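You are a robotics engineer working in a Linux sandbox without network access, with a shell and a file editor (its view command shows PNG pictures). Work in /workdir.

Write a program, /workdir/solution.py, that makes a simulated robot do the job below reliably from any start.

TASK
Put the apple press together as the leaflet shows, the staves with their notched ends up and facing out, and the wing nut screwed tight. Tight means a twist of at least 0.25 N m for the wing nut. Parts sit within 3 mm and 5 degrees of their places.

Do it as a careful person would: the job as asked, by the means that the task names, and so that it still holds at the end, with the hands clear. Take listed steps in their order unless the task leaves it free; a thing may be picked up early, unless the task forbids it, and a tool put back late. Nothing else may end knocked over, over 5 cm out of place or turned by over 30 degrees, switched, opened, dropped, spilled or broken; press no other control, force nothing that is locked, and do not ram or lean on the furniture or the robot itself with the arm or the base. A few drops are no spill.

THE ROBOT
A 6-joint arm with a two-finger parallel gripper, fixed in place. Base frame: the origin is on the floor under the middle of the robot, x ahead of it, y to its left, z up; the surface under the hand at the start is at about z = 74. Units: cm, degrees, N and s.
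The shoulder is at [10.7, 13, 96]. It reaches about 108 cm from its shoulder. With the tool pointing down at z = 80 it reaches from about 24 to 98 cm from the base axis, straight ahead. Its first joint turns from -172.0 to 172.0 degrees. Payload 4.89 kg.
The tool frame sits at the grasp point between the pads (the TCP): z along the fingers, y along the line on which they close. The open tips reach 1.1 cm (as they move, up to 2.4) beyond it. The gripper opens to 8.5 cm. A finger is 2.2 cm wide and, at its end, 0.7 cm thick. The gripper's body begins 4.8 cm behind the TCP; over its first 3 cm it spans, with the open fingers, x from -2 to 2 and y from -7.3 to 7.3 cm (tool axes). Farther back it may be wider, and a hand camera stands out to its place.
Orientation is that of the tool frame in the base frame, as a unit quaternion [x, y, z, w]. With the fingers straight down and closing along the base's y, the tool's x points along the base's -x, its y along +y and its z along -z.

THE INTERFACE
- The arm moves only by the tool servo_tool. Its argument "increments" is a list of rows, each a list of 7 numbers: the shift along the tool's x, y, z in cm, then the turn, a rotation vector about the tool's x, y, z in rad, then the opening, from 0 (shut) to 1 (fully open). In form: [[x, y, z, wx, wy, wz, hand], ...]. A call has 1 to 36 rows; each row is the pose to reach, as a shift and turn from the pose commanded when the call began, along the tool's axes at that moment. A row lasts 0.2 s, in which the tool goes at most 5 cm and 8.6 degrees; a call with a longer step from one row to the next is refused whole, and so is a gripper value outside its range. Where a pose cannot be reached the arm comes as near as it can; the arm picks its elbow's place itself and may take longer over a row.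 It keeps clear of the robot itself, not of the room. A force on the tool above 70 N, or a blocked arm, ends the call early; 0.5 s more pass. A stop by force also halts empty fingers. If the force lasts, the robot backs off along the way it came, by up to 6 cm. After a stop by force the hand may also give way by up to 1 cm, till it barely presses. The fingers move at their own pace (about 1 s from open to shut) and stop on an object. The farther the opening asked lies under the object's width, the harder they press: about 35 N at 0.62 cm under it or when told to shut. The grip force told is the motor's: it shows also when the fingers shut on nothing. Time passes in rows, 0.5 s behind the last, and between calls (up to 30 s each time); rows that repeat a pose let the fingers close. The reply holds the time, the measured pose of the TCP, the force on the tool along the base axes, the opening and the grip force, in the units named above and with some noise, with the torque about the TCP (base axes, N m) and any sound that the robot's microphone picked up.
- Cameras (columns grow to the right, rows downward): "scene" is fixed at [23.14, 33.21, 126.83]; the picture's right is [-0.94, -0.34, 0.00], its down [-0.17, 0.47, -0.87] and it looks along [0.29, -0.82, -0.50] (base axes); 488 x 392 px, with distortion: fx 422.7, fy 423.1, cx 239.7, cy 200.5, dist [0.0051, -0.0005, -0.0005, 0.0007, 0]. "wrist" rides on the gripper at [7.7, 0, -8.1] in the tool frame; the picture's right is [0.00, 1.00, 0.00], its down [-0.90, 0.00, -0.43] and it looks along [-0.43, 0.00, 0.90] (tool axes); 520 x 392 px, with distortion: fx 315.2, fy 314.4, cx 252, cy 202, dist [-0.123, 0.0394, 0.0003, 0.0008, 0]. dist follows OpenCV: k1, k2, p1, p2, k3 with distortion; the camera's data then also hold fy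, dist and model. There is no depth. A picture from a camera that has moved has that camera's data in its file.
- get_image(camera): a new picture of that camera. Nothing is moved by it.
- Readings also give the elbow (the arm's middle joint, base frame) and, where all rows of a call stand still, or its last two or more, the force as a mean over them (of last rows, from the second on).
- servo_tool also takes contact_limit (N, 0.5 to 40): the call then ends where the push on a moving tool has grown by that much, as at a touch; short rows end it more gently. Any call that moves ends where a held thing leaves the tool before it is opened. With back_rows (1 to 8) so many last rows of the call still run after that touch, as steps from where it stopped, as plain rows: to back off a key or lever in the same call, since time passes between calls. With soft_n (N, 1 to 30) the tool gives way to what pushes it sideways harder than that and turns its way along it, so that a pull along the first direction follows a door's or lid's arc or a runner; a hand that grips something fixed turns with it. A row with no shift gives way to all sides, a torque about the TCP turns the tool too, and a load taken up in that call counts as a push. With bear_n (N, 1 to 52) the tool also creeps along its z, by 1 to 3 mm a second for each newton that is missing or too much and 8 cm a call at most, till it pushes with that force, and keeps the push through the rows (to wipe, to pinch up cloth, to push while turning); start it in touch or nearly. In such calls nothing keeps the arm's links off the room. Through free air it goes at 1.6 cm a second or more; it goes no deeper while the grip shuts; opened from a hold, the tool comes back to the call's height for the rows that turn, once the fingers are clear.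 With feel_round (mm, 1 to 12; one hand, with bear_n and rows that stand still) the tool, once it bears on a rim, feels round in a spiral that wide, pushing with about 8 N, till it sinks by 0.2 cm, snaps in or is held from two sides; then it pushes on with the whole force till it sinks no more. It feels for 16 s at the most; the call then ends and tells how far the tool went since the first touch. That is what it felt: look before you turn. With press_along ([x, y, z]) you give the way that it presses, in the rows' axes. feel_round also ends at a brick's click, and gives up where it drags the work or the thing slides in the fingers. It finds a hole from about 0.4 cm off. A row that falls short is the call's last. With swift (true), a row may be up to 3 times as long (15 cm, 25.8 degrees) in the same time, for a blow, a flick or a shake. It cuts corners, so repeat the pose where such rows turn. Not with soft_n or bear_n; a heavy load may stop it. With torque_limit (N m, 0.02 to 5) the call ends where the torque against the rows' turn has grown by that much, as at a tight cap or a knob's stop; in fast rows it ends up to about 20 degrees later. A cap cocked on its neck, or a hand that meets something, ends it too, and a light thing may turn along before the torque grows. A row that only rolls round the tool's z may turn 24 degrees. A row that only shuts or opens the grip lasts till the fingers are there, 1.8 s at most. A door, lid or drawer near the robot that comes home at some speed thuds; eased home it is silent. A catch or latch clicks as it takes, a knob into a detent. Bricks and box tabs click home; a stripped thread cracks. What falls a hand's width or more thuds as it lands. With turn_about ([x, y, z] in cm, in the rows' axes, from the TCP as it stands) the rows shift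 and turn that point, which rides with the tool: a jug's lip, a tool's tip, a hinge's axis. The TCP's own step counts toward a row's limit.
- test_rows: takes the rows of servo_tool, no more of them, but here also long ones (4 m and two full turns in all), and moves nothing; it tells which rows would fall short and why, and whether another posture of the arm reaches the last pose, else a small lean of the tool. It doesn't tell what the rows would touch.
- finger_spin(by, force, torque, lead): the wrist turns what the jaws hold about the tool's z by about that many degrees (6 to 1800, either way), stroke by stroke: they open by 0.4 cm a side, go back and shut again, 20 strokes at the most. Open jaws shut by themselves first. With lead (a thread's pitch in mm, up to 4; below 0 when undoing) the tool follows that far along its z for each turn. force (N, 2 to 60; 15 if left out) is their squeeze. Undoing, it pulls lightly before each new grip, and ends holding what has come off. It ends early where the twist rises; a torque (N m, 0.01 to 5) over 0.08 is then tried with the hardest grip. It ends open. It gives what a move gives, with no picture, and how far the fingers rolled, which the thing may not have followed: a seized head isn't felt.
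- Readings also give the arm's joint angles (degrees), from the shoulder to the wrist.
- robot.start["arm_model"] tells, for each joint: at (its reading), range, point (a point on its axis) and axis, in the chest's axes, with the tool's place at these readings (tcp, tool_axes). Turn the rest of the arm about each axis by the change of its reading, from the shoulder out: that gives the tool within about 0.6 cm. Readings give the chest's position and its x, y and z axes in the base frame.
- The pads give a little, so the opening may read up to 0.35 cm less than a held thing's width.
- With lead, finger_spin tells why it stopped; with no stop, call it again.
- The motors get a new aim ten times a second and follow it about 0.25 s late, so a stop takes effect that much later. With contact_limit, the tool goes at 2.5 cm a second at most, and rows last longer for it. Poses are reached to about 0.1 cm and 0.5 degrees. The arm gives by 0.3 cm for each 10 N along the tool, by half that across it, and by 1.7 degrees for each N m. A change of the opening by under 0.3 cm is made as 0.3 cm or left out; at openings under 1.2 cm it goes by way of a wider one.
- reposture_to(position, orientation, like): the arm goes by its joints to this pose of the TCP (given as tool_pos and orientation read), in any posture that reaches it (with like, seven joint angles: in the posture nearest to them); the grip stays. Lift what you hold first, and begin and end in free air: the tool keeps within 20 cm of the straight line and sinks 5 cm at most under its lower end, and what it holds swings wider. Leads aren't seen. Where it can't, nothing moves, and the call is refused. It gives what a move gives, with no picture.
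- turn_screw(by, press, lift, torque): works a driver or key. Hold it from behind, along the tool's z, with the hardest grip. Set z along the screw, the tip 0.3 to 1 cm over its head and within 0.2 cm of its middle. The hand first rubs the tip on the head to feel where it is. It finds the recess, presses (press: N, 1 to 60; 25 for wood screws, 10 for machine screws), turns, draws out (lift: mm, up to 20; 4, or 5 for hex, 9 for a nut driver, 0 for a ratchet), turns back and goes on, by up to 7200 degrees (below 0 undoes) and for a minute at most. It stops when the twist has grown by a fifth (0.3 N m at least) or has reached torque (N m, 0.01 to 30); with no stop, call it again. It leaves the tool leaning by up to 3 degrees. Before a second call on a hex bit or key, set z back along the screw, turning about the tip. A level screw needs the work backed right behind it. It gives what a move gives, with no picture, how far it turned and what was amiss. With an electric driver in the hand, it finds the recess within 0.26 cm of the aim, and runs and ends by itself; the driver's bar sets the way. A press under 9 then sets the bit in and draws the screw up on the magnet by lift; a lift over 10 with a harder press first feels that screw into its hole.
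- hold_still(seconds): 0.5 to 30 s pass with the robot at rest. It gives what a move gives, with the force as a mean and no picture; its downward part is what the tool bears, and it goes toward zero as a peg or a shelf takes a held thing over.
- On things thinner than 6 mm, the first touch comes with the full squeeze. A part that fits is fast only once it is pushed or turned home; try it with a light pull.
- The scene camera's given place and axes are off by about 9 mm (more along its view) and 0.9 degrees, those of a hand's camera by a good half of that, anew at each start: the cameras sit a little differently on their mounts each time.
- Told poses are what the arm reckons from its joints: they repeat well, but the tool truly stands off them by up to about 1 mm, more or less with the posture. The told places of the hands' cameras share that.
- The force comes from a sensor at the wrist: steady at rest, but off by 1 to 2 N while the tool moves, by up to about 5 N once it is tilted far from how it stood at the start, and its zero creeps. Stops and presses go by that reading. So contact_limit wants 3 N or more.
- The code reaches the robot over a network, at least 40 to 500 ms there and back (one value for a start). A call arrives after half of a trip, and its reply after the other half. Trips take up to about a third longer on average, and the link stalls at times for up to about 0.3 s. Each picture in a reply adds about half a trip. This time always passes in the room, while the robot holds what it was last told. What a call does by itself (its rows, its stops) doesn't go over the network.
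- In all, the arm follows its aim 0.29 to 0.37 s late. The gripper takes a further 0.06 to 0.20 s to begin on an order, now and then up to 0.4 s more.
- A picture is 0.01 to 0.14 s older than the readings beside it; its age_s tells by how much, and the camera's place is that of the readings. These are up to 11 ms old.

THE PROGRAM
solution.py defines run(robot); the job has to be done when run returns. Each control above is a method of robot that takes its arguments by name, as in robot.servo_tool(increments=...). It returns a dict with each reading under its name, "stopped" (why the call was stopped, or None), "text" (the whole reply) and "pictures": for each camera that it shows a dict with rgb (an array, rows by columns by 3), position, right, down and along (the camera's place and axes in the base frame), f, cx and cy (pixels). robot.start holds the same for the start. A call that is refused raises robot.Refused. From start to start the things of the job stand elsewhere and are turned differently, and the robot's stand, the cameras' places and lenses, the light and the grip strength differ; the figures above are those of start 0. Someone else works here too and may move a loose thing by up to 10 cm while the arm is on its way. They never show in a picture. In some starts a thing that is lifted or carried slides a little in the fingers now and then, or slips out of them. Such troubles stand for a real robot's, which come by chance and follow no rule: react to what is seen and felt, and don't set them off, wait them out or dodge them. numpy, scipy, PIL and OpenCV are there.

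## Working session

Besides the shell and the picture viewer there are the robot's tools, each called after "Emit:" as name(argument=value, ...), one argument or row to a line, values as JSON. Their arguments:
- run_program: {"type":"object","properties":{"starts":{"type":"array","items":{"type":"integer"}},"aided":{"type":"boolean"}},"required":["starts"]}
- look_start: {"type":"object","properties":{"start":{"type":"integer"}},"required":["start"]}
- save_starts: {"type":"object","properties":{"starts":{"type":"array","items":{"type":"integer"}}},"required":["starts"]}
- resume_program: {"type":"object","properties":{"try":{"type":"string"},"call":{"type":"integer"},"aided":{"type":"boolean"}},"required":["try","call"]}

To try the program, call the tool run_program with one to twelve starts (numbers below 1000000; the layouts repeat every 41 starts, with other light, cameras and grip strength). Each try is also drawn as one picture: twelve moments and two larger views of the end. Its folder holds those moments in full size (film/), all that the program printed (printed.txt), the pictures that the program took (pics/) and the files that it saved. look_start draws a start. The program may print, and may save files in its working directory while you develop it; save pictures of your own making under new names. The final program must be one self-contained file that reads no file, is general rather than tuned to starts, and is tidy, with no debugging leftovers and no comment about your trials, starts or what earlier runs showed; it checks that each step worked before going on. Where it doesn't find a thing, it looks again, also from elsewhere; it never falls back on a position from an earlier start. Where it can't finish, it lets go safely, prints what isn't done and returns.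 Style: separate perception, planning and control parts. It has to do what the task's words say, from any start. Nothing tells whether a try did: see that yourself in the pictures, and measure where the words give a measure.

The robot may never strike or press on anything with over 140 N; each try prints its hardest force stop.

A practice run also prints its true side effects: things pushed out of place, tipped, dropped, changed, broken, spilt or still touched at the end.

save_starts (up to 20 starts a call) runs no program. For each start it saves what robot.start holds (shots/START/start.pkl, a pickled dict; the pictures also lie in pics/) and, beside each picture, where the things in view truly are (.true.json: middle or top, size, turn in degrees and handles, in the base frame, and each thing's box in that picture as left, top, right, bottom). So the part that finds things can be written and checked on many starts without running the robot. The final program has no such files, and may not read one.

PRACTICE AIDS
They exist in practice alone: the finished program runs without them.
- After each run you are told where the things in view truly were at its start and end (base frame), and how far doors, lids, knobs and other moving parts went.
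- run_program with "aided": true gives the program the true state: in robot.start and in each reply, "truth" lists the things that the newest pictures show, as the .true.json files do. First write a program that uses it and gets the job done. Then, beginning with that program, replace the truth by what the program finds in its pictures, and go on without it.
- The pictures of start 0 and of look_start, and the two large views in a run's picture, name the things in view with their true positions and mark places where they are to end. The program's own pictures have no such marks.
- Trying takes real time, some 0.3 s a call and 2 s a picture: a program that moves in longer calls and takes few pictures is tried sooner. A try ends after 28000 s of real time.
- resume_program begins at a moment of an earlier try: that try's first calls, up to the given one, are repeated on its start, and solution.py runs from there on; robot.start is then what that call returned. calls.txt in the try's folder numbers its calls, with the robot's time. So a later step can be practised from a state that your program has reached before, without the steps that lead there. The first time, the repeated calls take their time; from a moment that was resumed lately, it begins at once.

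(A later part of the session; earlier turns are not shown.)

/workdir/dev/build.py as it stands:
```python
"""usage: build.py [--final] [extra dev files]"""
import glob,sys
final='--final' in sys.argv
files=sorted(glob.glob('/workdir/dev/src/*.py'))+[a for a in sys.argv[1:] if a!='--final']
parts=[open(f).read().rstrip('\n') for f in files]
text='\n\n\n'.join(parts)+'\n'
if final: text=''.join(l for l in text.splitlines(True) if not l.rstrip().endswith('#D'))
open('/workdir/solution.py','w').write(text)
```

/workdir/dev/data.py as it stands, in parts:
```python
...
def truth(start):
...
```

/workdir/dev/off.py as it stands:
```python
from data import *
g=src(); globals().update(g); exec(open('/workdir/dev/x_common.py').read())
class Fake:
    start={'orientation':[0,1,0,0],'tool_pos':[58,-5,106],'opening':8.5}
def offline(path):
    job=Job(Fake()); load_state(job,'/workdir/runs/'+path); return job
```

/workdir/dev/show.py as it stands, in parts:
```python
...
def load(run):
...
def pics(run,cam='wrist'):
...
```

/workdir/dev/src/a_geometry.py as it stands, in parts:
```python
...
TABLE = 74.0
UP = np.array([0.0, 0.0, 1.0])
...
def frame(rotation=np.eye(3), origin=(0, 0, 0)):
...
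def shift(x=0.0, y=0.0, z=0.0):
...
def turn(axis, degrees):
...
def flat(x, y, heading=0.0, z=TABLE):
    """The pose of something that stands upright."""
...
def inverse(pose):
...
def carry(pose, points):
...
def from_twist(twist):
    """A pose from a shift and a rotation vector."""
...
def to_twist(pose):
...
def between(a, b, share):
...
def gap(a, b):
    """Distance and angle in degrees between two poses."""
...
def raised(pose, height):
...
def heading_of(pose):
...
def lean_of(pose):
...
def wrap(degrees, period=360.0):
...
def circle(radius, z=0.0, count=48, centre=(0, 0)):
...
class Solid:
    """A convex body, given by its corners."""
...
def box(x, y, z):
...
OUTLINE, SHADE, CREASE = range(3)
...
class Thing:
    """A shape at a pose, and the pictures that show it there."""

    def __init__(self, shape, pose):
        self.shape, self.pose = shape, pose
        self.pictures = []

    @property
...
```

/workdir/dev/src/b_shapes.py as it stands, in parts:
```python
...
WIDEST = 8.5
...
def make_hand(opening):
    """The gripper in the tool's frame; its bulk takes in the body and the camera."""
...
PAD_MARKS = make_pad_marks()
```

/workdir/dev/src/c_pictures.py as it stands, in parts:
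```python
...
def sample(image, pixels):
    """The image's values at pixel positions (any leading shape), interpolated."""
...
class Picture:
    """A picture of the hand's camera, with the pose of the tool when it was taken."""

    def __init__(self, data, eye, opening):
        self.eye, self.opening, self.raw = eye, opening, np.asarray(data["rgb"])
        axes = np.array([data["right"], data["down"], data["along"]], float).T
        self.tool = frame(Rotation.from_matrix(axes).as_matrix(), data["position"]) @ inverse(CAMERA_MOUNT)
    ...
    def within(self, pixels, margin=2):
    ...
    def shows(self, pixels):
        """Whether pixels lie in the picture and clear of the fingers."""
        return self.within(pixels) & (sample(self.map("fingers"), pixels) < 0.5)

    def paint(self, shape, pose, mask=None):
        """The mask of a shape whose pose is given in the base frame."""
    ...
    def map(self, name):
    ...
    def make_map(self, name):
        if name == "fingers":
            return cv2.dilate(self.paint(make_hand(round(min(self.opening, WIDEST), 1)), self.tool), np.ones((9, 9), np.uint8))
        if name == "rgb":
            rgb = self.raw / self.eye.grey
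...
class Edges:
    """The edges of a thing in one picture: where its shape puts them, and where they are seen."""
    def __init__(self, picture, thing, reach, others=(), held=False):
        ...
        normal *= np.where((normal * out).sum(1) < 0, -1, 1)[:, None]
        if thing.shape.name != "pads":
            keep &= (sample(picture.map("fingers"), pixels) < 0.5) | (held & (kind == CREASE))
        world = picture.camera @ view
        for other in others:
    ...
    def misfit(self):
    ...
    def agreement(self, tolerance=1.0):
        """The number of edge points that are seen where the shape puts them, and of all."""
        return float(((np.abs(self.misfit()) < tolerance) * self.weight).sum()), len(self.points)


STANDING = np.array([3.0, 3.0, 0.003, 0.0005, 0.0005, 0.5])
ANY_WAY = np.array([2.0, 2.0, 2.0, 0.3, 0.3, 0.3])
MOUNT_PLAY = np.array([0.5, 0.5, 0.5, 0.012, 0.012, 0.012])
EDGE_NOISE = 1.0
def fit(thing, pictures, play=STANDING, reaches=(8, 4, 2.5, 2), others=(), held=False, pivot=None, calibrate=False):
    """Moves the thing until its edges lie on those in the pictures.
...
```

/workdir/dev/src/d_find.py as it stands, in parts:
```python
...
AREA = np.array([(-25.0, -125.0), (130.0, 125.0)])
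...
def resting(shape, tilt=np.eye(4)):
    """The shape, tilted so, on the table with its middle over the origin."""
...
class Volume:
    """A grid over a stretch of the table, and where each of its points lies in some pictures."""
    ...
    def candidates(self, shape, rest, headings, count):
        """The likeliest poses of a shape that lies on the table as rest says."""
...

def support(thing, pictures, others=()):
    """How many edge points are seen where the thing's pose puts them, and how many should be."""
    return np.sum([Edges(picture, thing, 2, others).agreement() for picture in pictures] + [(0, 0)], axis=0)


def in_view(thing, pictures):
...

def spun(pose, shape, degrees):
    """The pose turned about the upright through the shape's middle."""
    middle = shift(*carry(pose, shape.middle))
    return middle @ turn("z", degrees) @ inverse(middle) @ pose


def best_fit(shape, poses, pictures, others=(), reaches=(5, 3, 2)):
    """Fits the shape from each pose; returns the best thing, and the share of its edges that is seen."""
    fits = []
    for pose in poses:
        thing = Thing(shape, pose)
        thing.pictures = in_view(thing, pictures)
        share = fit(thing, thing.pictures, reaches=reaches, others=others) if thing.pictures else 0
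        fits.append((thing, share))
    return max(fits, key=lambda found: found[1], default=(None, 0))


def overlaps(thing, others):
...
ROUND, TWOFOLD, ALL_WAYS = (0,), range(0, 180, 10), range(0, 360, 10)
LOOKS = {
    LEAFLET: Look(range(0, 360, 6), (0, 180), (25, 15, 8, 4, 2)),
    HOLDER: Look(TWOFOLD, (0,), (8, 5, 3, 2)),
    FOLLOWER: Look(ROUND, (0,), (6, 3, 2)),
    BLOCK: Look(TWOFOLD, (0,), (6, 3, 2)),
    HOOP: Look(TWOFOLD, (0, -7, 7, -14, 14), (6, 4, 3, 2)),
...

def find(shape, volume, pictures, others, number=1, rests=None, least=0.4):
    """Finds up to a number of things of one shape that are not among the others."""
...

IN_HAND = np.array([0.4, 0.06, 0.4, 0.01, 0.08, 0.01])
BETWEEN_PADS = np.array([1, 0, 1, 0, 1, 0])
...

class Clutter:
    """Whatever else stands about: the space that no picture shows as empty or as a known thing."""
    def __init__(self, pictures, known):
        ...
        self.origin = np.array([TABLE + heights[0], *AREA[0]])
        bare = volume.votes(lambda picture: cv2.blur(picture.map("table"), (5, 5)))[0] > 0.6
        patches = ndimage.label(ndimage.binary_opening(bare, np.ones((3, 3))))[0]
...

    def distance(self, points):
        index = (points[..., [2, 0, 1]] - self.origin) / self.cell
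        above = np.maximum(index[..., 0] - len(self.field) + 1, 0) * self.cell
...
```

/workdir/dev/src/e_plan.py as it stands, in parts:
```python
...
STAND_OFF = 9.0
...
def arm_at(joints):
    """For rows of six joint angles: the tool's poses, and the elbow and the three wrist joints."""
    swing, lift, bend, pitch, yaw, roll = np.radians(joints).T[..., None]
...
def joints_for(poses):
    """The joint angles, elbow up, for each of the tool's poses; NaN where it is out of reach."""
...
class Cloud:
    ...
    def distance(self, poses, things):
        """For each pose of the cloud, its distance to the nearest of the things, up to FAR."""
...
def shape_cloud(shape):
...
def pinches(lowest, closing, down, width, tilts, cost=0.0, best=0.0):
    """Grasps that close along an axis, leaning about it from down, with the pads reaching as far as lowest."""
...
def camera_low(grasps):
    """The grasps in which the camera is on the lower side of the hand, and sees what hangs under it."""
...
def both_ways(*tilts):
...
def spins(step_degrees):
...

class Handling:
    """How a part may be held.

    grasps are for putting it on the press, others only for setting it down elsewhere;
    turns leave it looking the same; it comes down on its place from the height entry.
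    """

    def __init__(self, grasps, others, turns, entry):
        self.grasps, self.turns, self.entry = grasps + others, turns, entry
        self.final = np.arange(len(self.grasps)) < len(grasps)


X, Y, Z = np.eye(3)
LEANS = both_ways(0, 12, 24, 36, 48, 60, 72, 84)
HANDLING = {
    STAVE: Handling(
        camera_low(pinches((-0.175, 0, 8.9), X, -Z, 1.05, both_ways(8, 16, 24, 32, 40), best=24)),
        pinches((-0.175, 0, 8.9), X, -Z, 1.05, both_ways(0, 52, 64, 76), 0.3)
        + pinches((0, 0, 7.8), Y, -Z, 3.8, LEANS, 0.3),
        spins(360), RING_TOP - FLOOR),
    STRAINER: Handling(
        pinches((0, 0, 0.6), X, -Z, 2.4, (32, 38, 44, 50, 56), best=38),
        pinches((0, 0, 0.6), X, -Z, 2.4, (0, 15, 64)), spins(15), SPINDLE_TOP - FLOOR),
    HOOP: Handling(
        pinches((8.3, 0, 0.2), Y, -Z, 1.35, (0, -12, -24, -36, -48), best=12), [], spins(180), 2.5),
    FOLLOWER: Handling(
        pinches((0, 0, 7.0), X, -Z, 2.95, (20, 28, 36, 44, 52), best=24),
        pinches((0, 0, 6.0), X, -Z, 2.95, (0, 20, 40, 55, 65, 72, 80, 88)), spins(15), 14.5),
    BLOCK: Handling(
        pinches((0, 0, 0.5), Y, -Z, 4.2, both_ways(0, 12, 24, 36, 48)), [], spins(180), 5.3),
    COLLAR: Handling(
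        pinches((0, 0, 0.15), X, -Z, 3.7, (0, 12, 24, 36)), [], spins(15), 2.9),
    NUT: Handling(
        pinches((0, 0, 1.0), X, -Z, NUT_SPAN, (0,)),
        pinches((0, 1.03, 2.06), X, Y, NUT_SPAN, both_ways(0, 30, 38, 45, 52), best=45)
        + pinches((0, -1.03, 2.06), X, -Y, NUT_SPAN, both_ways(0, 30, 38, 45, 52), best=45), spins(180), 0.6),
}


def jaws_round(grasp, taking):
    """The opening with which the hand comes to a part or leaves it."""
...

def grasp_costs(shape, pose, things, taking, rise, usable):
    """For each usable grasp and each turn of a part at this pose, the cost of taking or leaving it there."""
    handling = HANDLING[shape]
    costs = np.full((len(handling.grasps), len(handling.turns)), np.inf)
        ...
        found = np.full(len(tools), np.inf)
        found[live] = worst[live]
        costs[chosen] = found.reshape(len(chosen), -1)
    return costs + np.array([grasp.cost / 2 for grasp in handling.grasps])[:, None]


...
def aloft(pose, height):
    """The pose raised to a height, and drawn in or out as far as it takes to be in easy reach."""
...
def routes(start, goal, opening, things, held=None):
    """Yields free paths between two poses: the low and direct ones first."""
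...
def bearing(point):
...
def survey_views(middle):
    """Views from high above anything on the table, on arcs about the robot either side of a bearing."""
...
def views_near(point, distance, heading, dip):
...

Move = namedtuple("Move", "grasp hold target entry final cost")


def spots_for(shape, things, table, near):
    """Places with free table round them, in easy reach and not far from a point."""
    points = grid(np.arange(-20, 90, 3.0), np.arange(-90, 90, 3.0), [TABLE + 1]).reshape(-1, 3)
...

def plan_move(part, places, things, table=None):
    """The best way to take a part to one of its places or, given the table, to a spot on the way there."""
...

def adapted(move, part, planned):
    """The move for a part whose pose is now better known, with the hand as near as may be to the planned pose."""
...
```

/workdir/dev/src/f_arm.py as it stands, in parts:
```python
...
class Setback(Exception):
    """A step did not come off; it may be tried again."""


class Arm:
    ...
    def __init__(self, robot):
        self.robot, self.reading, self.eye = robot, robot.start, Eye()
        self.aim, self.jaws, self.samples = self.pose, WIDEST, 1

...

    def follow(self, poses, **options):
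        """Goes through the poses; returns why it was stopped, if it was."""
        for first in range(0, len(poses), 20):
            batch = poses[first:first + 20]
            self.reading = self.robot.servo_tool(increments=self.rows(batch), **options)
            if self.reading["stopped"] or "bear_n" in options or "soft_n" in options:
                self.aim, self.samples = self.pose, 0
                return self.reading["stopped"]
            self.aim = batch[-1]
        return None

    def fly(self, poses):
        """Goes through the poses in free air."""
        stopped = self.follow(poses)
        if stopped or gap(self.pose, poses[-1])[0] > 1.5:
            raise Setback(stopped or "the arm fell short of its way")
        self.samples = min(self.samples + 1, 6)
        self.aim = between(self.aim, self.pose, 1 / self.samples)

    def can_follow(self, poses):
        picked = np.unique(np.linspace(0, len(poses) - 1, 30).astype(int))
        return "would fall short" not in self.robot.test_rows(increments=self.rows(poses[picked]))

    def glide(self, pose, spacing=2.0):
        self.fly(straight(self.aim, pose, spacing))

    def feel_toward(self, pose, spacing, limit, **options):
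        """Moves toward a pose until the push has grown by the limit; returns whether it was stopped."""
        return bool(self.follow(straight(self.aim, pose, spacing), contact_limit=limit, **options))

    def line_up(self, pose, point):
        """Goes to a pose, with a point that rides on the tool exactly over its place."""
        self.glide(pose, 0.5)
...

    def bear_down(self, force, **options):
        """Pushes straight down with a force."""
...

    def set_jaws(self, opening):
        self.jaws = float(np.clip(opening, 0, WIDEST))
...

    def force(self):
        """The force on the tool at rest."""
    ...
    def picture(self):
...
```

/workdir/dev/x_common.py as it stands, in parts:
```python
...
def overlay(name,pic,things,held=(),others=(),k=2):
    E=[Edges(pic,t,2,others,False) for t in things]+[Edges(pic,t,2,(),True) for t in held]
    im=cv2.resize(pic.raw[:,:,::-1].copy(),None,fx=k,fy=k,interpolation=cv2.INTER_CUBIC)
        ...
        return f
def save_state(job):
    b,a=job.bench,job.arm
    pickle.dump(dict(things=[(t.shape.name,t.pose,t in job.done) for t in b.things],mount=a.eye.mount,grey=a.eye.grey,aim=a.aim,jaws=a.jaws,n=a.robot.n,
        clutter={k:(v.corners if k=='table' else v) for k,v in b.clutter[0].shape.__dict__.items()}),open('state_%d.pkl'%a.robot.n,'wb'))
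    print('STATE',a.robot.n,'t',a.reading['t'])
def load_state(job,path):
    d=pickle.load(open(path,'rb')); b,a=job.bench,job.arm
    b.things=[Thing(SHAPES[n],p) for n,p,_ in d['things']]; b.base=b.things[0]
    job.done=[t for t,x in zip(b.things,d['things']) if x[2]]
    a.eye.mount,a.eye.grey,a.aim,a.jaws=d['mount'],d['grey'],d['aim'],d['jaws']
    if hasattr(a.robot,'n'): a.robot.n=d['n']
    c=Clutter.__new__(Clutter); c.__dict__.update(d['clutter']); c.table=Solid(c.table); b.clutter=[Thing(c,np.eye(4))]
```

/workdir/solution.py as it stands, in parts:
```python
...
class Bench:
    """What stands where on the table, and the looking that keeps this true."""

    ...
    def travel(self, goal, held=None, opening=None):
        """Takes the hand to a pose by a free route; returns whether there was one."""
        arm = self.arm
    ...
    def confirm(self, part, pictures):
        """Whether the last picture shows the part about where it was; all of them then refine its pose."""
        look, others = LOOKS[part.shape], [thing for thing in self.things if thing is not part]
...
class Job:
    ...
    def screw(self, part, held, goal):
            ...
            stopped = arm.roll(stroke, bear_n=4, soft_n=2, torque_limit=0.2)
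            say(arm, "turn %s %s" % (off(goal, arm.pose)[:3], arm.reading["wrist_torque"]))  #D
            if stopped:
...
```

View /workdir/v/a.jpg

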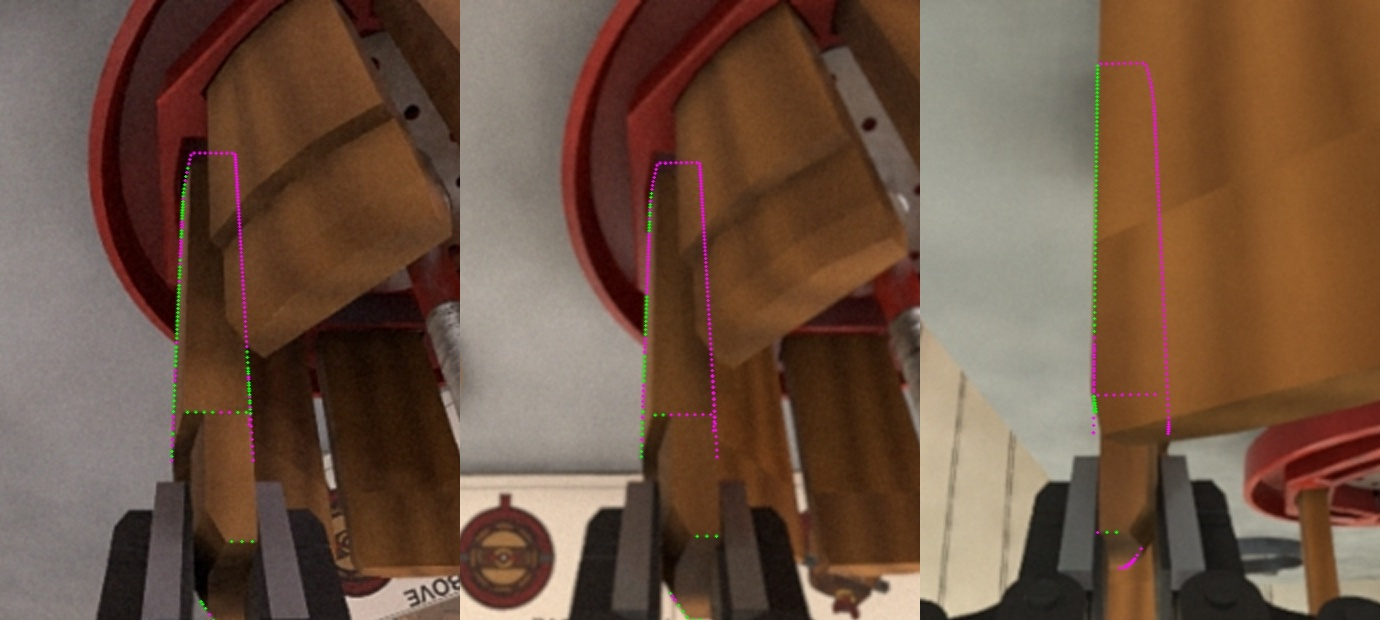

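```bash
cd /workdir/runs; for s in 1 2 3 4; do awk '/near/{buf=$0"\n";n=0;next} /down/{buf=buf $0"\n"; if($0~/STOP/)n++; next} /height/{if(n>1)printf "%s%s\n",buf,$0}' 022_start$s/printed.txt | cut -c1-130; done; grep -h "down" 022_start1/printed.txt | head -8 | cut -c1-130; grep -h confirm 022_start*/printed.txt | awk '{print $3}' | sort -n | tr '\n' ' '
```

```text
   near [-0.03 -0.07  1.98 -0.04  0.04  0.09]
   down [ 0.02 -0.19  1.49 -0.38 -0.15  0.07] t 190.8 STOP [2.5, -1.4, 0.7] 0.99 
   down [ 0.03 -0.17  1.45 -0.48 -0.1  -0.04] t 192.3 STOP [2.3, -0.1, -0.2] 0.99 
   down [ 0.04 -0.08  0.85 -0.22 -0.05 -0.14] t 193.8  [3.1, -0.7, 2.1] 0.99 
   down [ 0.02 -0.12 -0.03 -0.45 -0.18 -0.26] t 196.3 STOP [2.1, -0.2, 2.2] 0.99 
   height 2.9746921351329974
   near [-0.04  0.    1.89 -0.05 -0.37  0.05]
   down [-0.02 -0.15  1.61 -0.42 -0.41  0.01] t 305.1 STOP [1.9, 0.0, 0.7] 0.99 
   down [-0.05 -0.1   1.62 -0.08 -0.02 -0.03] t 306.4 STOP [2.8, 0.1, 2.5] 0.99 
   down [-0.05 -0.11  0.82 -0.6   0.01 -0.08] t 308.1  [3.1, -1.6, 1.3] 0.99 
   down [-0.06 -0.15  0.03 -0.45 -0.05 -0.07] t 310.5 STOP [3.3, -0.1, 1.6] 0.99 
   height 3.0342164173869577
   near [ 0.02  0.01  1.99  0.16 -0.13 -0.09]
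   down [-0.   -0.03  1.83  0.12 -0.02 -0.06] t 339.7 STOP [1.5, 0.3, 0.6] 0.99 
   down [-0.   -0.04  1.82  0.22  0.02 -0.05] t 341.1 STOP [1.3, 0.2, 1.1] 0.99 
   down [-0.01 -0.04  1.83  0.17  0.12 -0.03] t 342.7 STOP [1.6, 0.4, 1.0] 0.99 
   down [ 0.02  0.03  1.8   0.42  0.11 -0.03] t 344.5 STOP [1.6, 0.7, 0.9] 0.99 
   height 4.805216144851187
   near [-0.04  0.02  2.09  0.32  0.06  0.07]
   down [-0.01 -0.16  1.43 -0.07  0.03 -0.  ] t 136.0 STOP [-0.7, -1.2, 1.3] 1.01 
   down [-0.03 -0.19  1.4  -0.15  0.11 -0.03] t 137.5 STOP [0.2, -1.4, -0.9] 1.01 
   down [-0.03 -0.16  0.93 -0.12  0.08 -0.11] t 139.0  [-0.4, -0.9, 2.1] 1.01 
   down [-0.04 -0.18 -0.08 -0.3  -0.   -0.34] t 141.4 STOP [-0.6, -0.8, 1.8] 1.01 
   height 2.9135091901978996
   near [-0.02  0.    2.    0.02  0.21 -0.16]
   down [-0.04  0.07  1.49  0.13  0.17 -0.05] t 178.0 STOP [0.7, 0.4, -1.5] 1.01 
   down [ 0.    0.07  0.86  0.13  0.17 -0.05] t 179.6  [1.0, 0.6, -0.5] 1.01 
   down [-0.04  0.05  0.01  0.13 -0.08 -0.02] t 182.0 STOP [1.6, 1.6, 0.9] 1.01 
   height 3.0050435562980056
   near [-0.03 -0.02  2.08 -0.12 -0.08  0.13]
   down [ 0.03  0.04  1.44 -0.06 -0.21  0.07] t 213.5 STOP [0.7, 1.5, -1.1] 1.01 
   down [ 0.04  0.03  0.86 -0.04 -0.16  0.21] t 215.1  [0.2, 1.0, -1.1] 1.01 
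   down [ 0.08 -0.02 -0.07 -0.18 -0.22  0.18] t 217.6 STOP [0.3, 1.0, -1.0] 1.01 
   height 2.9256087844234315
   near [-0.   -0.02  2.    0.24 -0.23 -0.25]
   down [ 0.05 -0.01  1.51  0.24 -0.4  -0.06] t 241.1 STOP [0.1, 1.6, -1.8] 1.01 
   down [ 0.03 -0.04  0.87  0.24 -0.3  -0.1 ] t 242.7  [0.3, 2.9, 0.1] 1.01 
   down [-0.01 -0.06  0.01  0.13 -0.15 -0.04] t 245.0 STOP [1.0, 2.6, 0.1] 1.01 
   height 3.0076471966218747
   near [ 0.07 -0.02  2.02  0.1   0.05 -0.15]
   down [-0.07 -0.    1.55  0.16  0.2  -0.18] t 279.3 STOP [0.4, -1.4, 0.6] 1.01 
   down [-0.07  0.04  1.5   0.16  0.2  -0.18] t 280.7 STOP [0.9, -0.7, 0.1] 1.01 
   down [-0.12  0.12  0.85  0.4   0.56 -0.11] t 282.2  [2.0, -1.5, 1.3] 1.01 
   down [-0.08  0.08 -0.05  0.24  0.37 -0.07] t 284.8 STOP [1.5, -1.1, 0.7] 1.01 
   height 2.9410553723458435
   near [-0.   -0.02  1.95 -0.04 -0.04 -0.12]
   down [ 0.03  0.11  1.53  0.28 -0.04 -0.12] t 313.8 STOP [-0.3, 0.0, -0.2] 1.01 
   down [ 0.01  0.16  0.84  0.45 -0.03 -0.2 ] t 315.4  [-0.3, 1.5, 0.9] 1.01 
   down [ 0.    0.15 -0.08  0.45 -0.03 -0.2 ] t 317.7 STOP [-0.4, -0.8, 1.2] 1.01 
   height 2.912577930071606
   near [-0.03 -0.    1.96 -0.04  0.14  0.12]
   down [ 0.01 -0.14  1.62 -0.21  0.09  0.06] t 345.7 STOP [0.4, -0.2, 0.4] 1.01 
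   down [ 0.02 -0.15  1.6  -0.21  0.09  0.06] t 347.2 STOP [0.2, 0.4, -0.7] 1.01 
   down [-0.01 -0.23  1.5  -0.42  0.18  0.08] t 348.8 STOP [-0.5, -1.4, 0.2] 1.01 
   down [ 0.01 -0.23  1.45 -0.31  0.13  0.07] t 350.6 STOP [0.2, -0.7, -1.4] 1.01 
   height 4.445621820607386
   near [ 0.02  0.01  1.99 -0.26 -0.42  0.22]
   down [-0.    0.04  1.95 -0.16 -0.27  0.16] t 183.0 STOP [-0.2, 1.2, 0.6] 0.99 
   down [-0.14  0.14  0.85  0.2  -0.05  0.24] t 185.0  [0.3, 2.6, 1.6] 0.99 
   down [-0.1   0.15  0.45  0.2   0.1   0.17] t 186.7 STOP [-0.3, 1.2, 2.6] 0.99 
   down [-0.14  0.13  0.45  0.2   0.06  0.28] t 188.0 STOP [-0.2, 2.1, 2.4] 1.06 
   down [-0.14  0.11  0.44  0.2   0.06  0.28] t 189.5 STOP [-0.9, 1.8, 2.9] 0.99 
   height 3.4359669120674994
   near [ 0.04  0.03  1.98  0.32 -0.12 -0.07]
   down [ 0.03 -0.09  1.52 -0.07 -0.13 -0.13] t 249.8 STOP [2.5, 0.7, -1.5] 0.99 
   down [ 0.04 -0.11  1.48 -0.03 -0.14 -0.17] t 251.0 STOP [2.6, 1.1, -0.9] 0.99 
   down [ 0.03 -0.04  1.47 -0.03 -0.14 -0.17] t 252.4 STOP [1.7, 0.9, -3.0] 0.99 
   down [ 0.06 -0.06  0.77 -0.07 -0.13 -0.13] t 253.9  [1.3, 0.5, -1.9] 0.99 
   down [ 0.05 -0.1  -0.05 -0.17 -0.08 -0.15] t 256.2 STOP [2.0, 0.5, -1.2] 0.99 
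   height 2.9423577305597206
   near [-0.01 -0.04  1.98 -0.04 -0.18  0.08]
   down [ 0.03  0.11  1.56  0.1  -0.25  0.06] t 136.5 STOP [-2.2, 1.4, 0.7] 1.01 
   down [ 0.04  0.16  0.73  0.39 -0.3   0.11] t 138.0  [-2.1, 1.5, -0.3] 1.01 
   down [ 0.06  0.18 -0.01  0.39 -0.3   0.11] t 140.1 STOP [-3.3, 1.4, 0.9] 1.01 
   height 2.994963409394586
   near [-0.    0.1   2.07  0.07  0.2   0.02]
   down [-0.05  0.06  1.79  0.07  0.2   0.02] t 207.8 STOP [-0.7, -0.5, 1.1] 1.01 
   down [-0.06  0.07  1.79  0.07  0.2   0.02] t 209.1 STOP [-0.9, -0.8, 1.7] 1.01 
   down [-0.05  0.08  1.78  0.07  0.2   0.02] t 210.6 STOP [-1.1, -0.8, 1.4] 1.01 
   down [-0.08 -0.02  1.76  0.07  0.2   0.02] t 212.1 STOP [-1.4, -0.6, 0.6] 1.01 
   height 4.74855428752349
   down [ 0.06  0.01 16.16 -0.02 -0.1   0.02] t 93.3  [2.5, 0.0, -0.3] 2.35 
   down [ 0.09  0.01  0.61 -0.02 -0.1   0.02] t 101.0  [1.6, -0.5, -0.6] 2.35 
   down [ 0.06  0.02 -0.03 -0.02 -0.1   0.02] t 103.1 STOP [1.2, 0.0, 0.4] 2.35 
   down [0.05 0.08 0.8  0.02 0.19 0.04] t 133.8  [1.8, -0.1, 0.3] 0.99 
   down [ 0.05  0.04 -0.03 -0.09  0.14 -0.06] t 135.8 STOP [1.8, -0.4, 1.4] 0.99 
   down [ 0.03 -0.02  0.81  0.04 -0.23 -0.16] t 159.3  [1.6, -0.1, 1.0] 0.99 
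   down [ 0.08 -0.05  0.12  0.04 -0.23 -0.16] t 161.4 STOP [2.0, -0.2, 1.7] 0.99 
   down [ 0.02 -0.19  1.49 -0.38 -0.15  0.07] t 190.8 STOP [2.5, -1.4, 0.7] 0.99 
0.49 0.51 0.61 0.62 0.65 0.69 0.72 0.72 0.72 0.75 0.76 0.76 0.77 0.77 0.78 0.79 0.8 0.8 0.8 0.81 0.81 0.82 0.82 0.83 0.84 0.84 0.84 0.84 0.85 0.85 0.85 0.86 0.87 0.89 0.89 0.89 0.91 0.91 0.91 0.92 0.93 0.93 0.94 0.94 0.94 0.95 0.96 0.96 0.97 0.97 0.98 0.99 0.99 1.0 1.0 
```

```bash
cd /workdir/runs; python3 -c "
import cv2,numpy as np,glob
fs=sorted(glob.glob('022_start1/*_left.jpg'))[:8:1]
ims=[cv2.resize(cv2.imread(f),None,fx=.45,fy=.45,interpolation=cv2.INTER_AREA) for f in [fs[0],fs[1],fs[3],fs[5],fs[6],fs[7]]]
cv2.imwrite('../v/a.jpg',np.vstack([np.hstack(ims[:3]),np.hstack(ims[3:])]))
"; cat /workdir/dev/t7.py
```

```text
from t_dims import *
import time
def true_things(T):
    R=[]
    def tp(o,dy=0): return flat(*o['centre'][:2],o['yaw']+dy)
    for o in T.get('oak stave',[]): R.append(Thing(STAVE,tp(o,-90)))
    for n,s in (('steel strainer',STRAINER),('iron hoop',HOOP),('beech follower',FOLLOWER),('pressing block',BLOCK),('brass collar',COLLAR),('stave holder',HOLDER)):
        if n in T: R.append(Thing(s,tp(T[n][0])))
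    if 'wing nut' in T: o=T['wing nut'][0]; R.append(Thing(NUT,flat(*o['centre'][:2],o['yaw'],75.2)@turn('x',90)@shift(z=-1.7)))
    return [Thing(BASE,true_base(T))]+R
if __name__=='__main__':
    q=np.array([[-20.07,3.42,98.14,101.58,90,-20.07],[30,40,60,120,70,50]]); P,_=arm_at(q); print(P[0],joints_for(P))
    t=time.time(); c=hand_cloud(3.5); print(c.points.shape,time.time()-t)
    things=true_things(truth(0)); base=things[0]
    for th in things[1:]:
        if th.shape not in HANDLING: continue
        t=time.time(); h=HANDLING[th.shape]
        c=grasp_costs(th.shape,th.pose,[o for o in things if o is not th],True,3,np.ones(len(h.grasps),bool))
        print(th.shape.name,th.pose[:2,3],c.shape,np.isfinite(c).sum(),c[h.final].min(1).round(1),round(time.time()-t,2))
```

View /workdir/v/a.jpg

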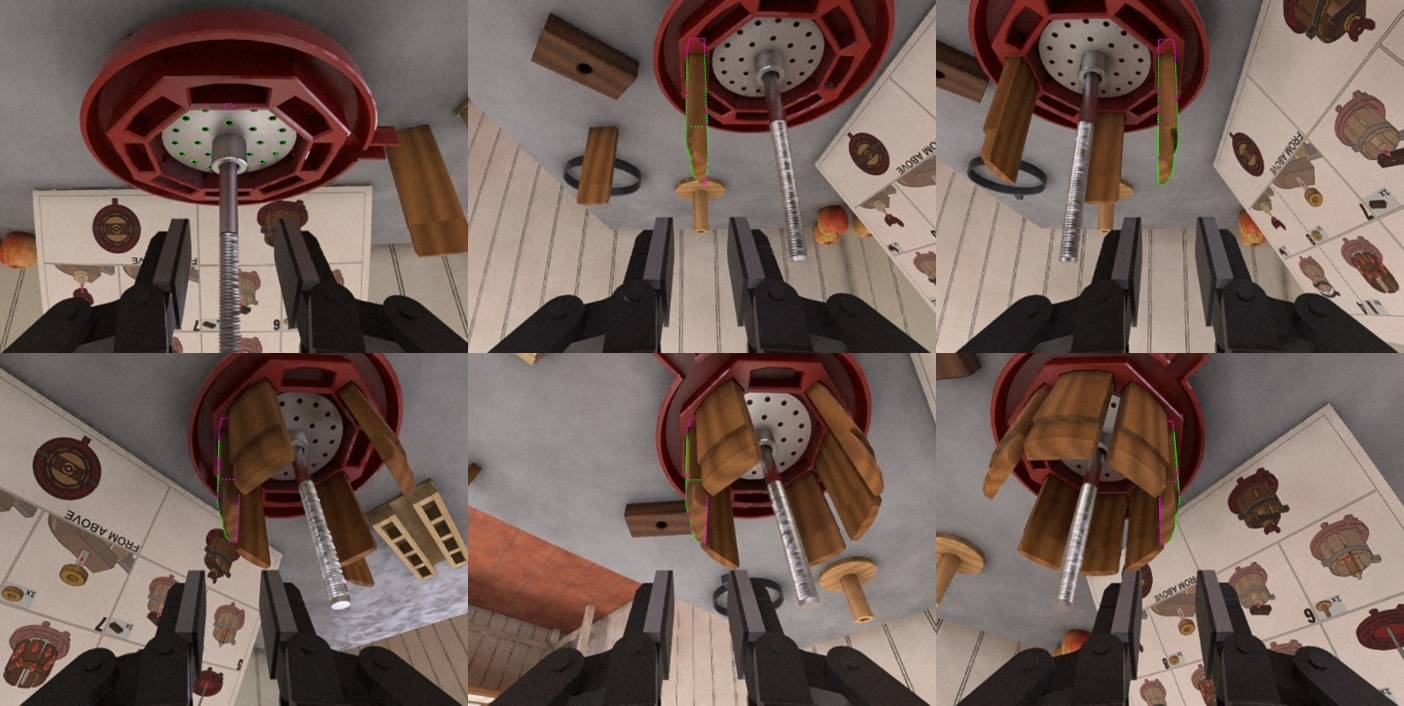

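```bash
cd /workdir/runs; ls 022_start3/*grip.jpg 022_start3/*held.jpg | tr '\n' ' '; python3 -c "
import cv2,numpy as np,glob
g=sorted(glob.glob('022_start3/*_grip.jpg')); h=sorted(glob.glob('022_start3/*_held.jpg'))
ims=[cv2.imread(f)[0:700,350:690] for f in [g[2],h[2],g[3],h[3]]]
cv2.imwrite('../v/a.jpg',np.hstack(ims))
"
```

```text
022_start3/0084_grip.jpg 022_start3/0094_held.jpg 022_start3/0124_grip.jpg 022_start3/0132_held.jpg 022_start3/0172_grip.jpg 022_start3/0177_held.jpg 022_start3/0203_grip.jpg 022_start3/0212_held.jpg 022_start3/0232_grip.jpg 022_start3/0243_held.jpg 022_start3/0271_grip.jpg 
```

View /workdir/v/a.jpg

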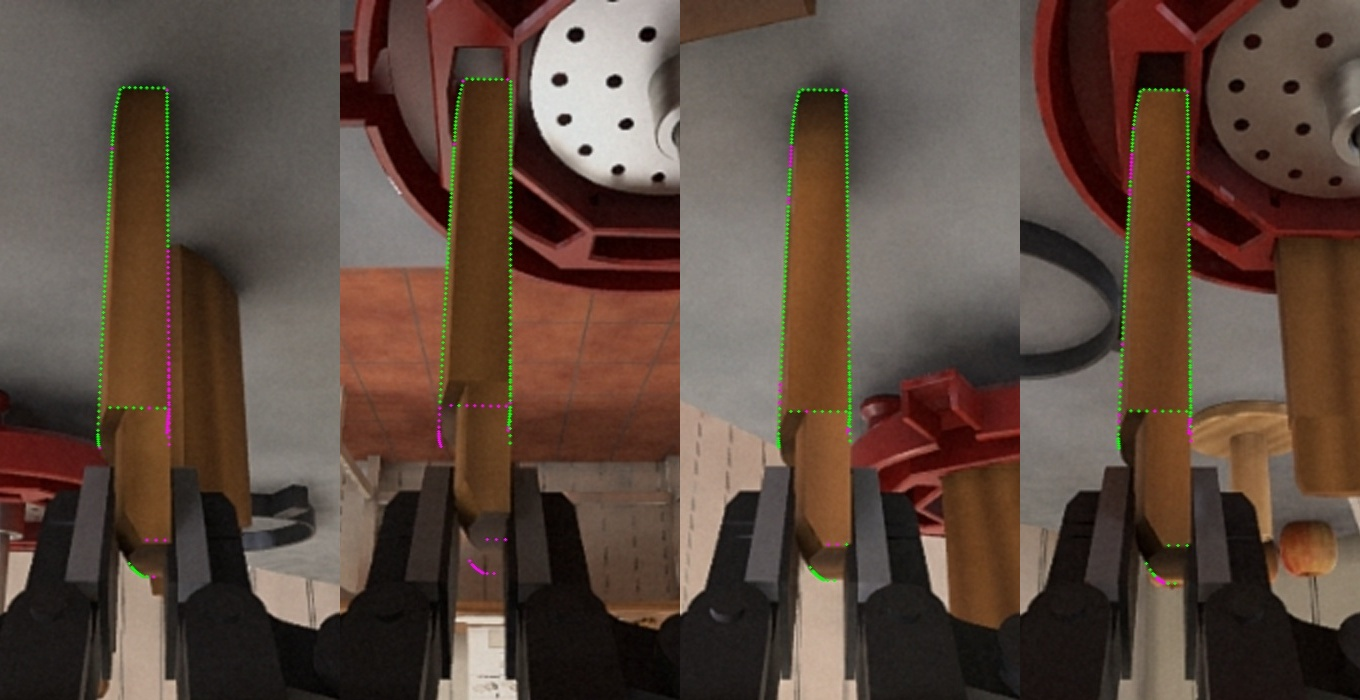

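```bash
cd /workdir/dev; cp -r src src_v1
python3 - <<'E'
import re
p='src/c_pictures.py'; s=open(p).read()
s=s.replace('''    """A picture of the hand's camera, with the pose of the tool when it was taken."""

    def __init__(self, data, eye, opening):
        self.eye, self.opening, self.raw = eye, opening, np.asarray(data["rgb"])
''','''    """A picture of the hand's camera, with the pose of the tool when it was taken and what it held."""

    def __init__(self, data, eye, opening, load=None):
        self.eye, self.opening, self.load, self.raw = eye, opening, load, np.asarray(data["rgb"])
''')
s=s.replace('''        """Whether pixels lie in the picture and clear of the fingers."""
        return self.within(pixels) & (sample(self.map("fingers"), pixels) < 0.5)
''','''        """Whether pixels lie in the picture, clear of the fingers and their load."""
        return self.within(pixels) & (sample(self.map("hand"), pixels) < 0.5)
''')
s=s.replace('''        if name == "fingers":
            return cv2.dilate(self.paint(make_hand(round(min(self.opening, WIDEST), 1)), self.tool), np.ones((9, 9), np.uint8))
''','''        if name in ("fingers", "hand"):
            mask = self.paint(make_hand(round(min(self.opening, WIDEST), 1)), self.tool)
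            if name == "hand" and self.load:
                self.paint(self.load.shape, self.tool @ self.load.pose, mask)
            return cv2.dilate(mask, np.ones((9, 9), np.uint8))
''')
s=s.replace('''        if thing.shape.name != "pads":
            keep &= (sample(picture.map("fingers"), pixels) < 0.5) | (held & (kind == CREASE))
''','''        if not held:
            keep &= picture.shows(pixels)
        elif thing.shape is not PAD_MARKS:
            keep &= (sample(picture.map("fingers"), pixels) < 0.5) | (kind == CREASE)
''')
s=s.replace('''        """The number of edge points that are seen where the shape puts them, and of all."""
        return float(((np.abs(self.misfit()) < tolerance) * self.weight).sum()), len(self.points)
''','''        """The number of edge points that are seen where the shape puts them, and of all.

        Of a held thing the long edges count for less, for they look the same when it slides.
        """
        worth = self.worth if self.held else np.ones(len(self.points))
        return ((np.abs(self.misfit()) < tolerance) * self.weight) @ worth, worth.sum()
''')
open(p,'w').write(s)
p='src/d_find.py'; s=open(p).read()
a=s.index('IN_HAND = '); b=s.index('class Clutter')
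s=s[:a]+'''FAST = np.array([0.08, 0.06, 0.08, 0.01, 0.01, 0.01])
SLACK = np.array([0.3, 0.06, 0.3, 0.01, 0.08, 0.01])


class Load(Thing):
    """A part between the fingers; its pose is in the tool's frame."""

    def __init__(self, shape, pose, width):
        super().__init__(shape, pose)
        self.width = width

    def follow(self, picture, others, doubt=1.0):
        """Follows the part if it has slid down or swung between the pads; returns the share of it that is seen.

        The fit is less exact than the pose known from the grasp, so a change has to be clear, by the doubt.
        """
        down = -picture.tool[2, :3] * [1, 0, 1]

        def sight(depth, angle, play, reaches):
            seen = Thing(self.shape, shift(*depth * down) @ turn("y", angle) @ self.pose)
            return fit(seen, [picture], play, reaches, others, held=True, pivot=inverse(self.pose)[:3, 3]), seen

        options = [(sight(0, 0, FAST, (3, 2))[0], self.pose)]
        for depth in np.arange(0.2, 1.7, 0.2):
            share, seen = sight(depth, 0, FAST, (4, 2))
            options.append((share - 0.05 * doubt, shift(*((seen.middle - self.middle) @ down) * down) @ self.pose))
        for depth, angle in itertools.product((0, 0.5), (0, -5, 5, -12, 12)):
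            share, seen = sight(depth, angle, SLACK, (6, 3, 2))
            options.append((share - 0.15 * doubt, seen.pose))
        share, pose = max(options, key=lambda option: option[0])
        log("  held %.2f %.2f %.2f" % (options[0][0], max(o[0] for o in options[1:9]), max(o[0] for o in options[9:])), loc(self.pose, pose))  #D
        self.pose = pose
        overlay("%04d_held" % picture.time, picture, [], [self], others)  #D
        return share


'''+s[b:]
open(p,'w').write(s)
p='x_common.py'; s=open(p).read()
s=s.replace("[Edges(pic,t,2,(),True) for t in held]","[Edges(pic,t,2,others,True) for t in held]")
open(p,'w').write(s)
E
cat > t16.py <<'E'
# in-hand tracking on the recorded pictures of runs/022: nominal hold from the grasp list
from off import *
import os,re
os.chdir('/workdir/v')
for s in (1,2,3,4):
    run=f'/workdir/runs/022_start{s}'
    states=sorted(glob.glob(run+'/state_*.pkl'),key=lambda f:int(re.findall(r'\d+',f)[-1]))
    P=pics(run); times=[]
    calls=[l.split() for l in open(run+'/calls.txt') if 'get_image' in l]
    if s==1: print(len(P),len(calls),P[1].keys())
E
python3 t16.py
```

```text
57 56 dict_keys(['position', 'right', 'down', 'along', 'f', 'cx', 'cy', 'fy', 'dist', 'model', 'age_s', 'rgb', 'name'])
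```

```bash
cd /workdir/dev; python3 - <<'E'
p='src/a_geometry.py'; s=open(p).read()
s=s.replace('''    """A shape at a pose, and the pictures that show it there."""

    def __init__(self, shape, pose):
        self.shape, self.pose = shape, pose
        self.pictures = []
''','''    """A shape at a pose; one that lies askew keeps the pictures that fix its pose."""

    def __init__(self, shape, pose):
        self.shape, self.pose, self.askew = shape, pose, []
''')
open(p,'w').write(s)

p='src/d_find.py'; s=open(p).read()
s=s.replace('''def support(thing, pictures, others=()):
    """How many edge points are seen where the thing's pose puts them, and how many should be."""
    return np.sum([Edges(picture, thing, 2, others).agreement() for picture in pictures] + [(0, 0)], axis=0)
''','''def belied(thing, pictures, others, least):
    """Whether the pictures should show the thing well, but have less than a share of its edges in place."""
    good, total = np.sum([Edges(picture, thing, 3, others).agreement(2) for picture in pictures] + [(0, 0)], axis=0)
    log("    support %s %.2f of %d" % (thing.shape.name, good / max(total, 1), total))  #D
    return total > 50 and good < least * total
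''')
s=s.replace('''def spun(pose, shape, degrees):
    """The pose turned about the upright through the shape's middle."""
    middle = shift(*carry(pose, shape.middle))
    return middle @ turn("z", degrees) @ inverse(middle) @ pose


def best_fit(shape, poses, pictures, others=(), reaches=(5, 3, 2)):
    """Fits the shape from each pose; returns the best thing, and the share of its edges that is seen."""
    fits = []
    for pose in poses:
        thing = Thing(shape, pose)
        thing.pictures = in_view(thing, pictures)
        share = fit(thing, thing.pictures, reaches=reaches, others=others) if thing.pictures else 0
        fits.append((thing, share))
    return max(fits, key=lambda found: found[1], default=(None, 0))
''','''def spun(pose, shape, degrees):
    """The pose turned about the upright through the shape's middle."""
    middle = shift(*carry(pose, shape.middle))
    return middle @ turn("z", degrees) @ inverse(middle) @ pose


def best_fit(shape, poses, pictures, others=(), reaches=(5, 3, 2), play=STANDING):
    """Fits the shape from each pose; returns the best thing, and the share of its edges that is seen."""
    fits = []
    for pose in poses:
        thing = Thing(shape, pose)
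        showing = in_view(thing, pictures)
        fits.append((thing, fit(thing, showing, play, reaches, others) if showing else 0))
    return max(fits, key=lambda found: found[1], default=(None, 0))
''')
a=s.index('def find('); b=s.index('FAST = ')
s=s[:a]+'''def usual_rest(shape):
    return resting(shape, turn("x", 90 * (shape is NUT)))


def find(shape, volume, pictures, others, number=1, least=0.4):
    """Finds up to a number of things of one shape, at rest on the table, that are not among the others."""
    look, found, kept = LOOKS[shape], [], []
    for pose in volume.candidates(shape, usual_rest(shape), look.headings, 2 * number + 3):
        if not overlaps(Thing(shape, pose), others):
            poses = [spun(pose, shape, degrees) for degrees in look.spins]
            found.append(best_fit(shape, poses, pictures, others, look.reaches))
    for thing, share in sorted(found, key=lambda pair: -pair[1]):
        if share > least and len(kept) < number and not overlaps(thing, [*others, *kept]):
            kept.append(thing)
    return kept


def promise(picture, shape, others):
    """A map: 1 where the shape's colour shows and no known thing explains it, below 0 where the shape can't be."""
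    alike, rest = picture.map("hand").copy(), picture.map("hand").copy()
    for thing in others:
        picture.paint(thing.shape, thing.pose, alike if thing.shape.colour in (shape.colour, "paper") else rest)
    colour = picture.map(shape.colour)
    if shape.colour == "steel":
        colour = cv2.morphologyEx(colour, cv2.MORPH_CLOSE, np.ones((13, 13), np.uint8))
    away = cv2.distanceTransform(np.uint8(np.max([colour, alike, rest], 0) < 0.5), cv2.DIST_L2, 3)
    return cv2.blur(colour * (1 - cv2.dilate(alike, np.ones((5, 5), np.uint8))), (3, 3)) - np.minimum(away / 4, 2)


def swarm(shape, maps, seeds):
    """Poses of any tilt that cover the promise of the pictures well, found by trial from seed points."""
    random = np.random.default_rng(0)
    skin = np.concatenate([solid.skin(0.8) for solid in shape.solids]) - shape.middle
    skin = skin[random.permutation(len(skin))[:80]]

    def rated(turns, middles):
        points = skin @ turns.swapaxes(-1, -2) + middles[..., None, :]
        lift = np.clip(TABLE - points[..., 2].min(-1), 0, None)[..., None] * UP
        worth = 0
        for picture, values in maps.items():
            pixels = picture.project(points + lift[..., None, :])
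            worth = worth + (sample(values, pixels) * picture.within(pixels)).mean(-1)
        return worth, turns, middles + lift

    turns = Rotation.from_quat(random.normal(size=(8000, 4))).as_matrix()
    anchors = np.einsum("ijk,ik->ij", turns, random.choice(skin, len(turns)))
    worth, turns, middles = rated(turns, random.choice(seeds, len(turns)) - anchors)
    best = np.argsort(-worth)[:40]
    turns, middles = turns[best], middles[best]
    for size in np.geomspace(1.0, 0.1, 24):
        steps = size * random.normal(size=(40, 24, 6)) * (np.arange(24) > 0)[:, None]
        nudges = Rotation.from_rotvec(0.3 * steps[..., 3:].reshape(-1, 3)).as_matrix().reshape(40, 24, 3, 3)
        tried = rated(nudges @ turns[:, None], middles[:, None] + 0.7 * steps[..., :3])
        worth, turns, middles = (values[np.arange(40), tried[0].argmax(1)] for values in tried)
    poses = []
    for k in np.argsort(-worth):
        pose = frame(turns[k], middles[k]) @ shift(*-shape.middle)
        if not any(gap(pose, other)[0] < 1.5 and gap(pose, other)[1] < 25 for other in poses):
            poses.append(pose)
    return poses[:5]


def laid_to_rest(thing, pictures):
    """Puts a thing that is found in a nearly usual pose squarely on the table, or else marks it as askew."""
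    shape = thing.shape
    lowest = carry(thing.pose, shape.corners)[:, 2].min() - TABLE
    for rest in (resting(shape), usual_rest(shape), usual_rest(shape) @ turn("z", 180)):
        if abs(lowest) < 0.5 and lean_of(thing.pose @ inverse(rest)) < 5:
            thing.pose = flat(*thing.middle[:2], heading_of(thing.pose @ inverse(rest)), 0) @ rest
            return thing
    thing.pose, thing.askew = raised(thing.pose, -lowest * (lowest < 0.3)), pictures
    return thing


def hunt(shape, pictures, others, point):
    """Finds a thing round a point, however it may lie; None if there is none."""
    low, high, look = point[:2] - 32, point[:2] + 32, LOOKS[shape]
    starts = Volume(pictures, low, high).candidates(shape, usual_rest(shape), look.headings, 12)
    starts = [pose for pose in starts if not overlaps(Thing(shape, pose), others)][:2]
    starts = [spun(pose, shape, degrees) for pose in starts for degrees in look.spins]
    maps = {picture: promise(picture, shape, others) for picture in pictures}
    volume = Volume(pictures, low, high, np.arange(0.5, 22), 0.8)
    votes = volume.votes(maps.get)
    layer, i, j = np.nonzero(votes > max(1.2, 0.6 * votes.max()))
    if len(layer):
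        middle = shift(*shape.middle)
        flips = [middle @ flip @ inverse(middle) for flip in (np.eye(4), *(turn(axis, 180) for axis in "xyz"))]
        starts += [pose @ flip for pose in swarm(shape, maps, volume.points[i, j] + np.outer(layer + 0.5, UP)) for flip in flips]
    fits = [best_fit(shape, [pose], pictures, others, (6, 4, 3, 2), ANY_WAY) for pose in starts]
    fits = [(thing, share) for thing, share in fits if share > 0.4 and not overlaps(thing, others)
            and sum(sample(values, picture.project(carry(thing.pose, shape.corners) * 0.9 + 0.1 * thing.middle)).mean() for picture, values in maps.items()) > -1]
    if not fits:
        return None
    thing, share = max(fits, key=lambda found: found[1] + 0.03 * found[0].pose[2, 2])
    log("  hunt %s %.2f" % (shape.name, share), thing.middle, "lean %.0f" % lean_of(thing.pose))  #D
    return laid_to_rest(thing, pictures)


'''+s[b:]
open(p,'w').write(s)

p='src/e_plan.py'; s=open(p).read()
a=s.index('class Handling'); b=s.index('def jaws_round')
s=s[:a]+'''class Handling:
    """How a part may be held.

    grasps are for putting it on the press, others only for setting it down elsewhere, upright or else
    in one of the tilts; turns leave it looking the same; it comes down on its place from the height entry.
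    """

    def __init__(self, grasps, others, turns, entry, tilts=()):
        self.grasps, self.turns, self.entry, self.tilts = grasps + others, turns, entry, tilts
        self.final = np.arange(len(self.grasps)) < len(grasps)


def either_side(lowest, closing, down, width, tilts, cost=0.0, best=0.0):
    """Pinches of a part that lies on one side or the other; lowest is given as a point and a depth."""
    point, depth = lowest
    return [grasp for way in (down, -down) for grasp in pinches(point + depth * way, closing, way, width, tilts, cost, best)]


X, Y, Z = np.eye(3)
HANDLING = {
    STAVE: Handling(
        camera_low(pinches((-0.175, 0, 8.9), X, -Z, 1.05, both_ways(8, 16, 24, 32, 40), best=24)),
        pinches((-0.175, 0, 8.9), X, -Z, 1.05, both_ways(0, 52, 64, 76), 0.3)
        + pinches((0, 0, 7.8), Y, -Z, 3.8, both_ways(0, 12, 24, 36, 48, 60, 72, 84), 0.3)
        + either_side((7.0 * Z, 0.48), Y, X, 3.8, both_ways(0, 20, 35, 45, 55), 0.3, 45)
        + either_side((3.5 * Z, 0.48), Y, X, 3.8, both_ways(0, 25), 1.0)
        + either_side((5.5 * Z, 0.6), X, Y, 1.4, both_ways(0, 25), 1.0),
        spins(360), RING_TOP - FLOOR, [turn("y", 90), turn("y", -90), turn("x", 90), turn("x", -90)]),
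    STRAINER: Handling(
        pinches((0, 0, 0.6), X, -Z, 2.4, (32, 38, 44, 50, 56), best=38),
        pinches((0, 0, 0.6), X, -Z, 2.4, (0, 15, 64)) + pinches((0, 2.8, 0.19), Z, -Y, 0.38, (0,), 2.0),
        spins(15), SPINDLE_TOP - FLOOR, [turn("x", 45)]),
    HOOP: Handling(
        pinches((8.3, 0, 0.2), Y, -Z, 1.35, (0, -12, -24, -36, -48), best=12), [], spins(180), 2.5),
    FOLLOWER: Handling(
        pinches((0, 0, 7.0), X, -Z, 2.95, (20, 28, 36, 44, 52), best=24),
        pinches((0, 0, 6.0), X, -Z, 2.95, (0, 20, 40, 55, 65, 72, 80, 88)), spins(15), 14.5),
    BLOCK: Handling(
        pinches((0, 0, 0.5), Y, -Z, 4.2, both_ways(0, 12, 24, 36, 48)),
        pinches((0, 0.5, 1.17), Z, -Y, 2.35, both_ways(0, 20), 2.0), spins(180), 5.3, [turn("x", 48), turn("x", 132)]),
    COLLAR: Handling(
        pinches((0, 0, 0.15), X, -Z, 3.7, (0, 12, 24, 36)), pinches((0, 0, 0.15), X, -Z, 3.7, (48, 56)), spins(15), 2.9),
    NUT: Handling(
        pinches((0, 0, 1.0), X, -Z, NUT_SPAN, (0,)),
        either_side((2.06 * Z, 1.03), X, Y, NUT_SPAN, both_ways(0, 30, 38, 45, 52), best=45)
        + either_side((1.0 * Z, 0.55), Z, Y, 2.0, (0,), 2.0),
        spins(180), SPINDLE_TOP - THREAD_START, [turn("x", 90), turn("x", -90)]),
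}


'''+s[b:]
s=s.replace('''def grasp_costs(shape, pose, things, taking, rise, usable):
    """For each usable grasp and each turn of a part at this pose, the cost of taking or leaving it there."""
''','''def grasp_costs(shape, pose, things, shunned, taking, rise, usable):
    """For each usable grasp and each turn of a part at this pose, the cost of taking or leaving it there.

    Poses of the tool like those shunned cost more.
    """
''')
s=s.replace('''        found[live] = worst[live]
''','''        found[live] = worst[live]
        for other in shunned:
            found += 4 * ((np.linalg.norm((tools - other)[:, :3, 3], axis=1) < 2.5) & ((tools * other)[:, :3, :3].sum((1, 2)) > 2.85))
''')
a=s.index('Move = namedtuple'); b=s.index('def spots_for')
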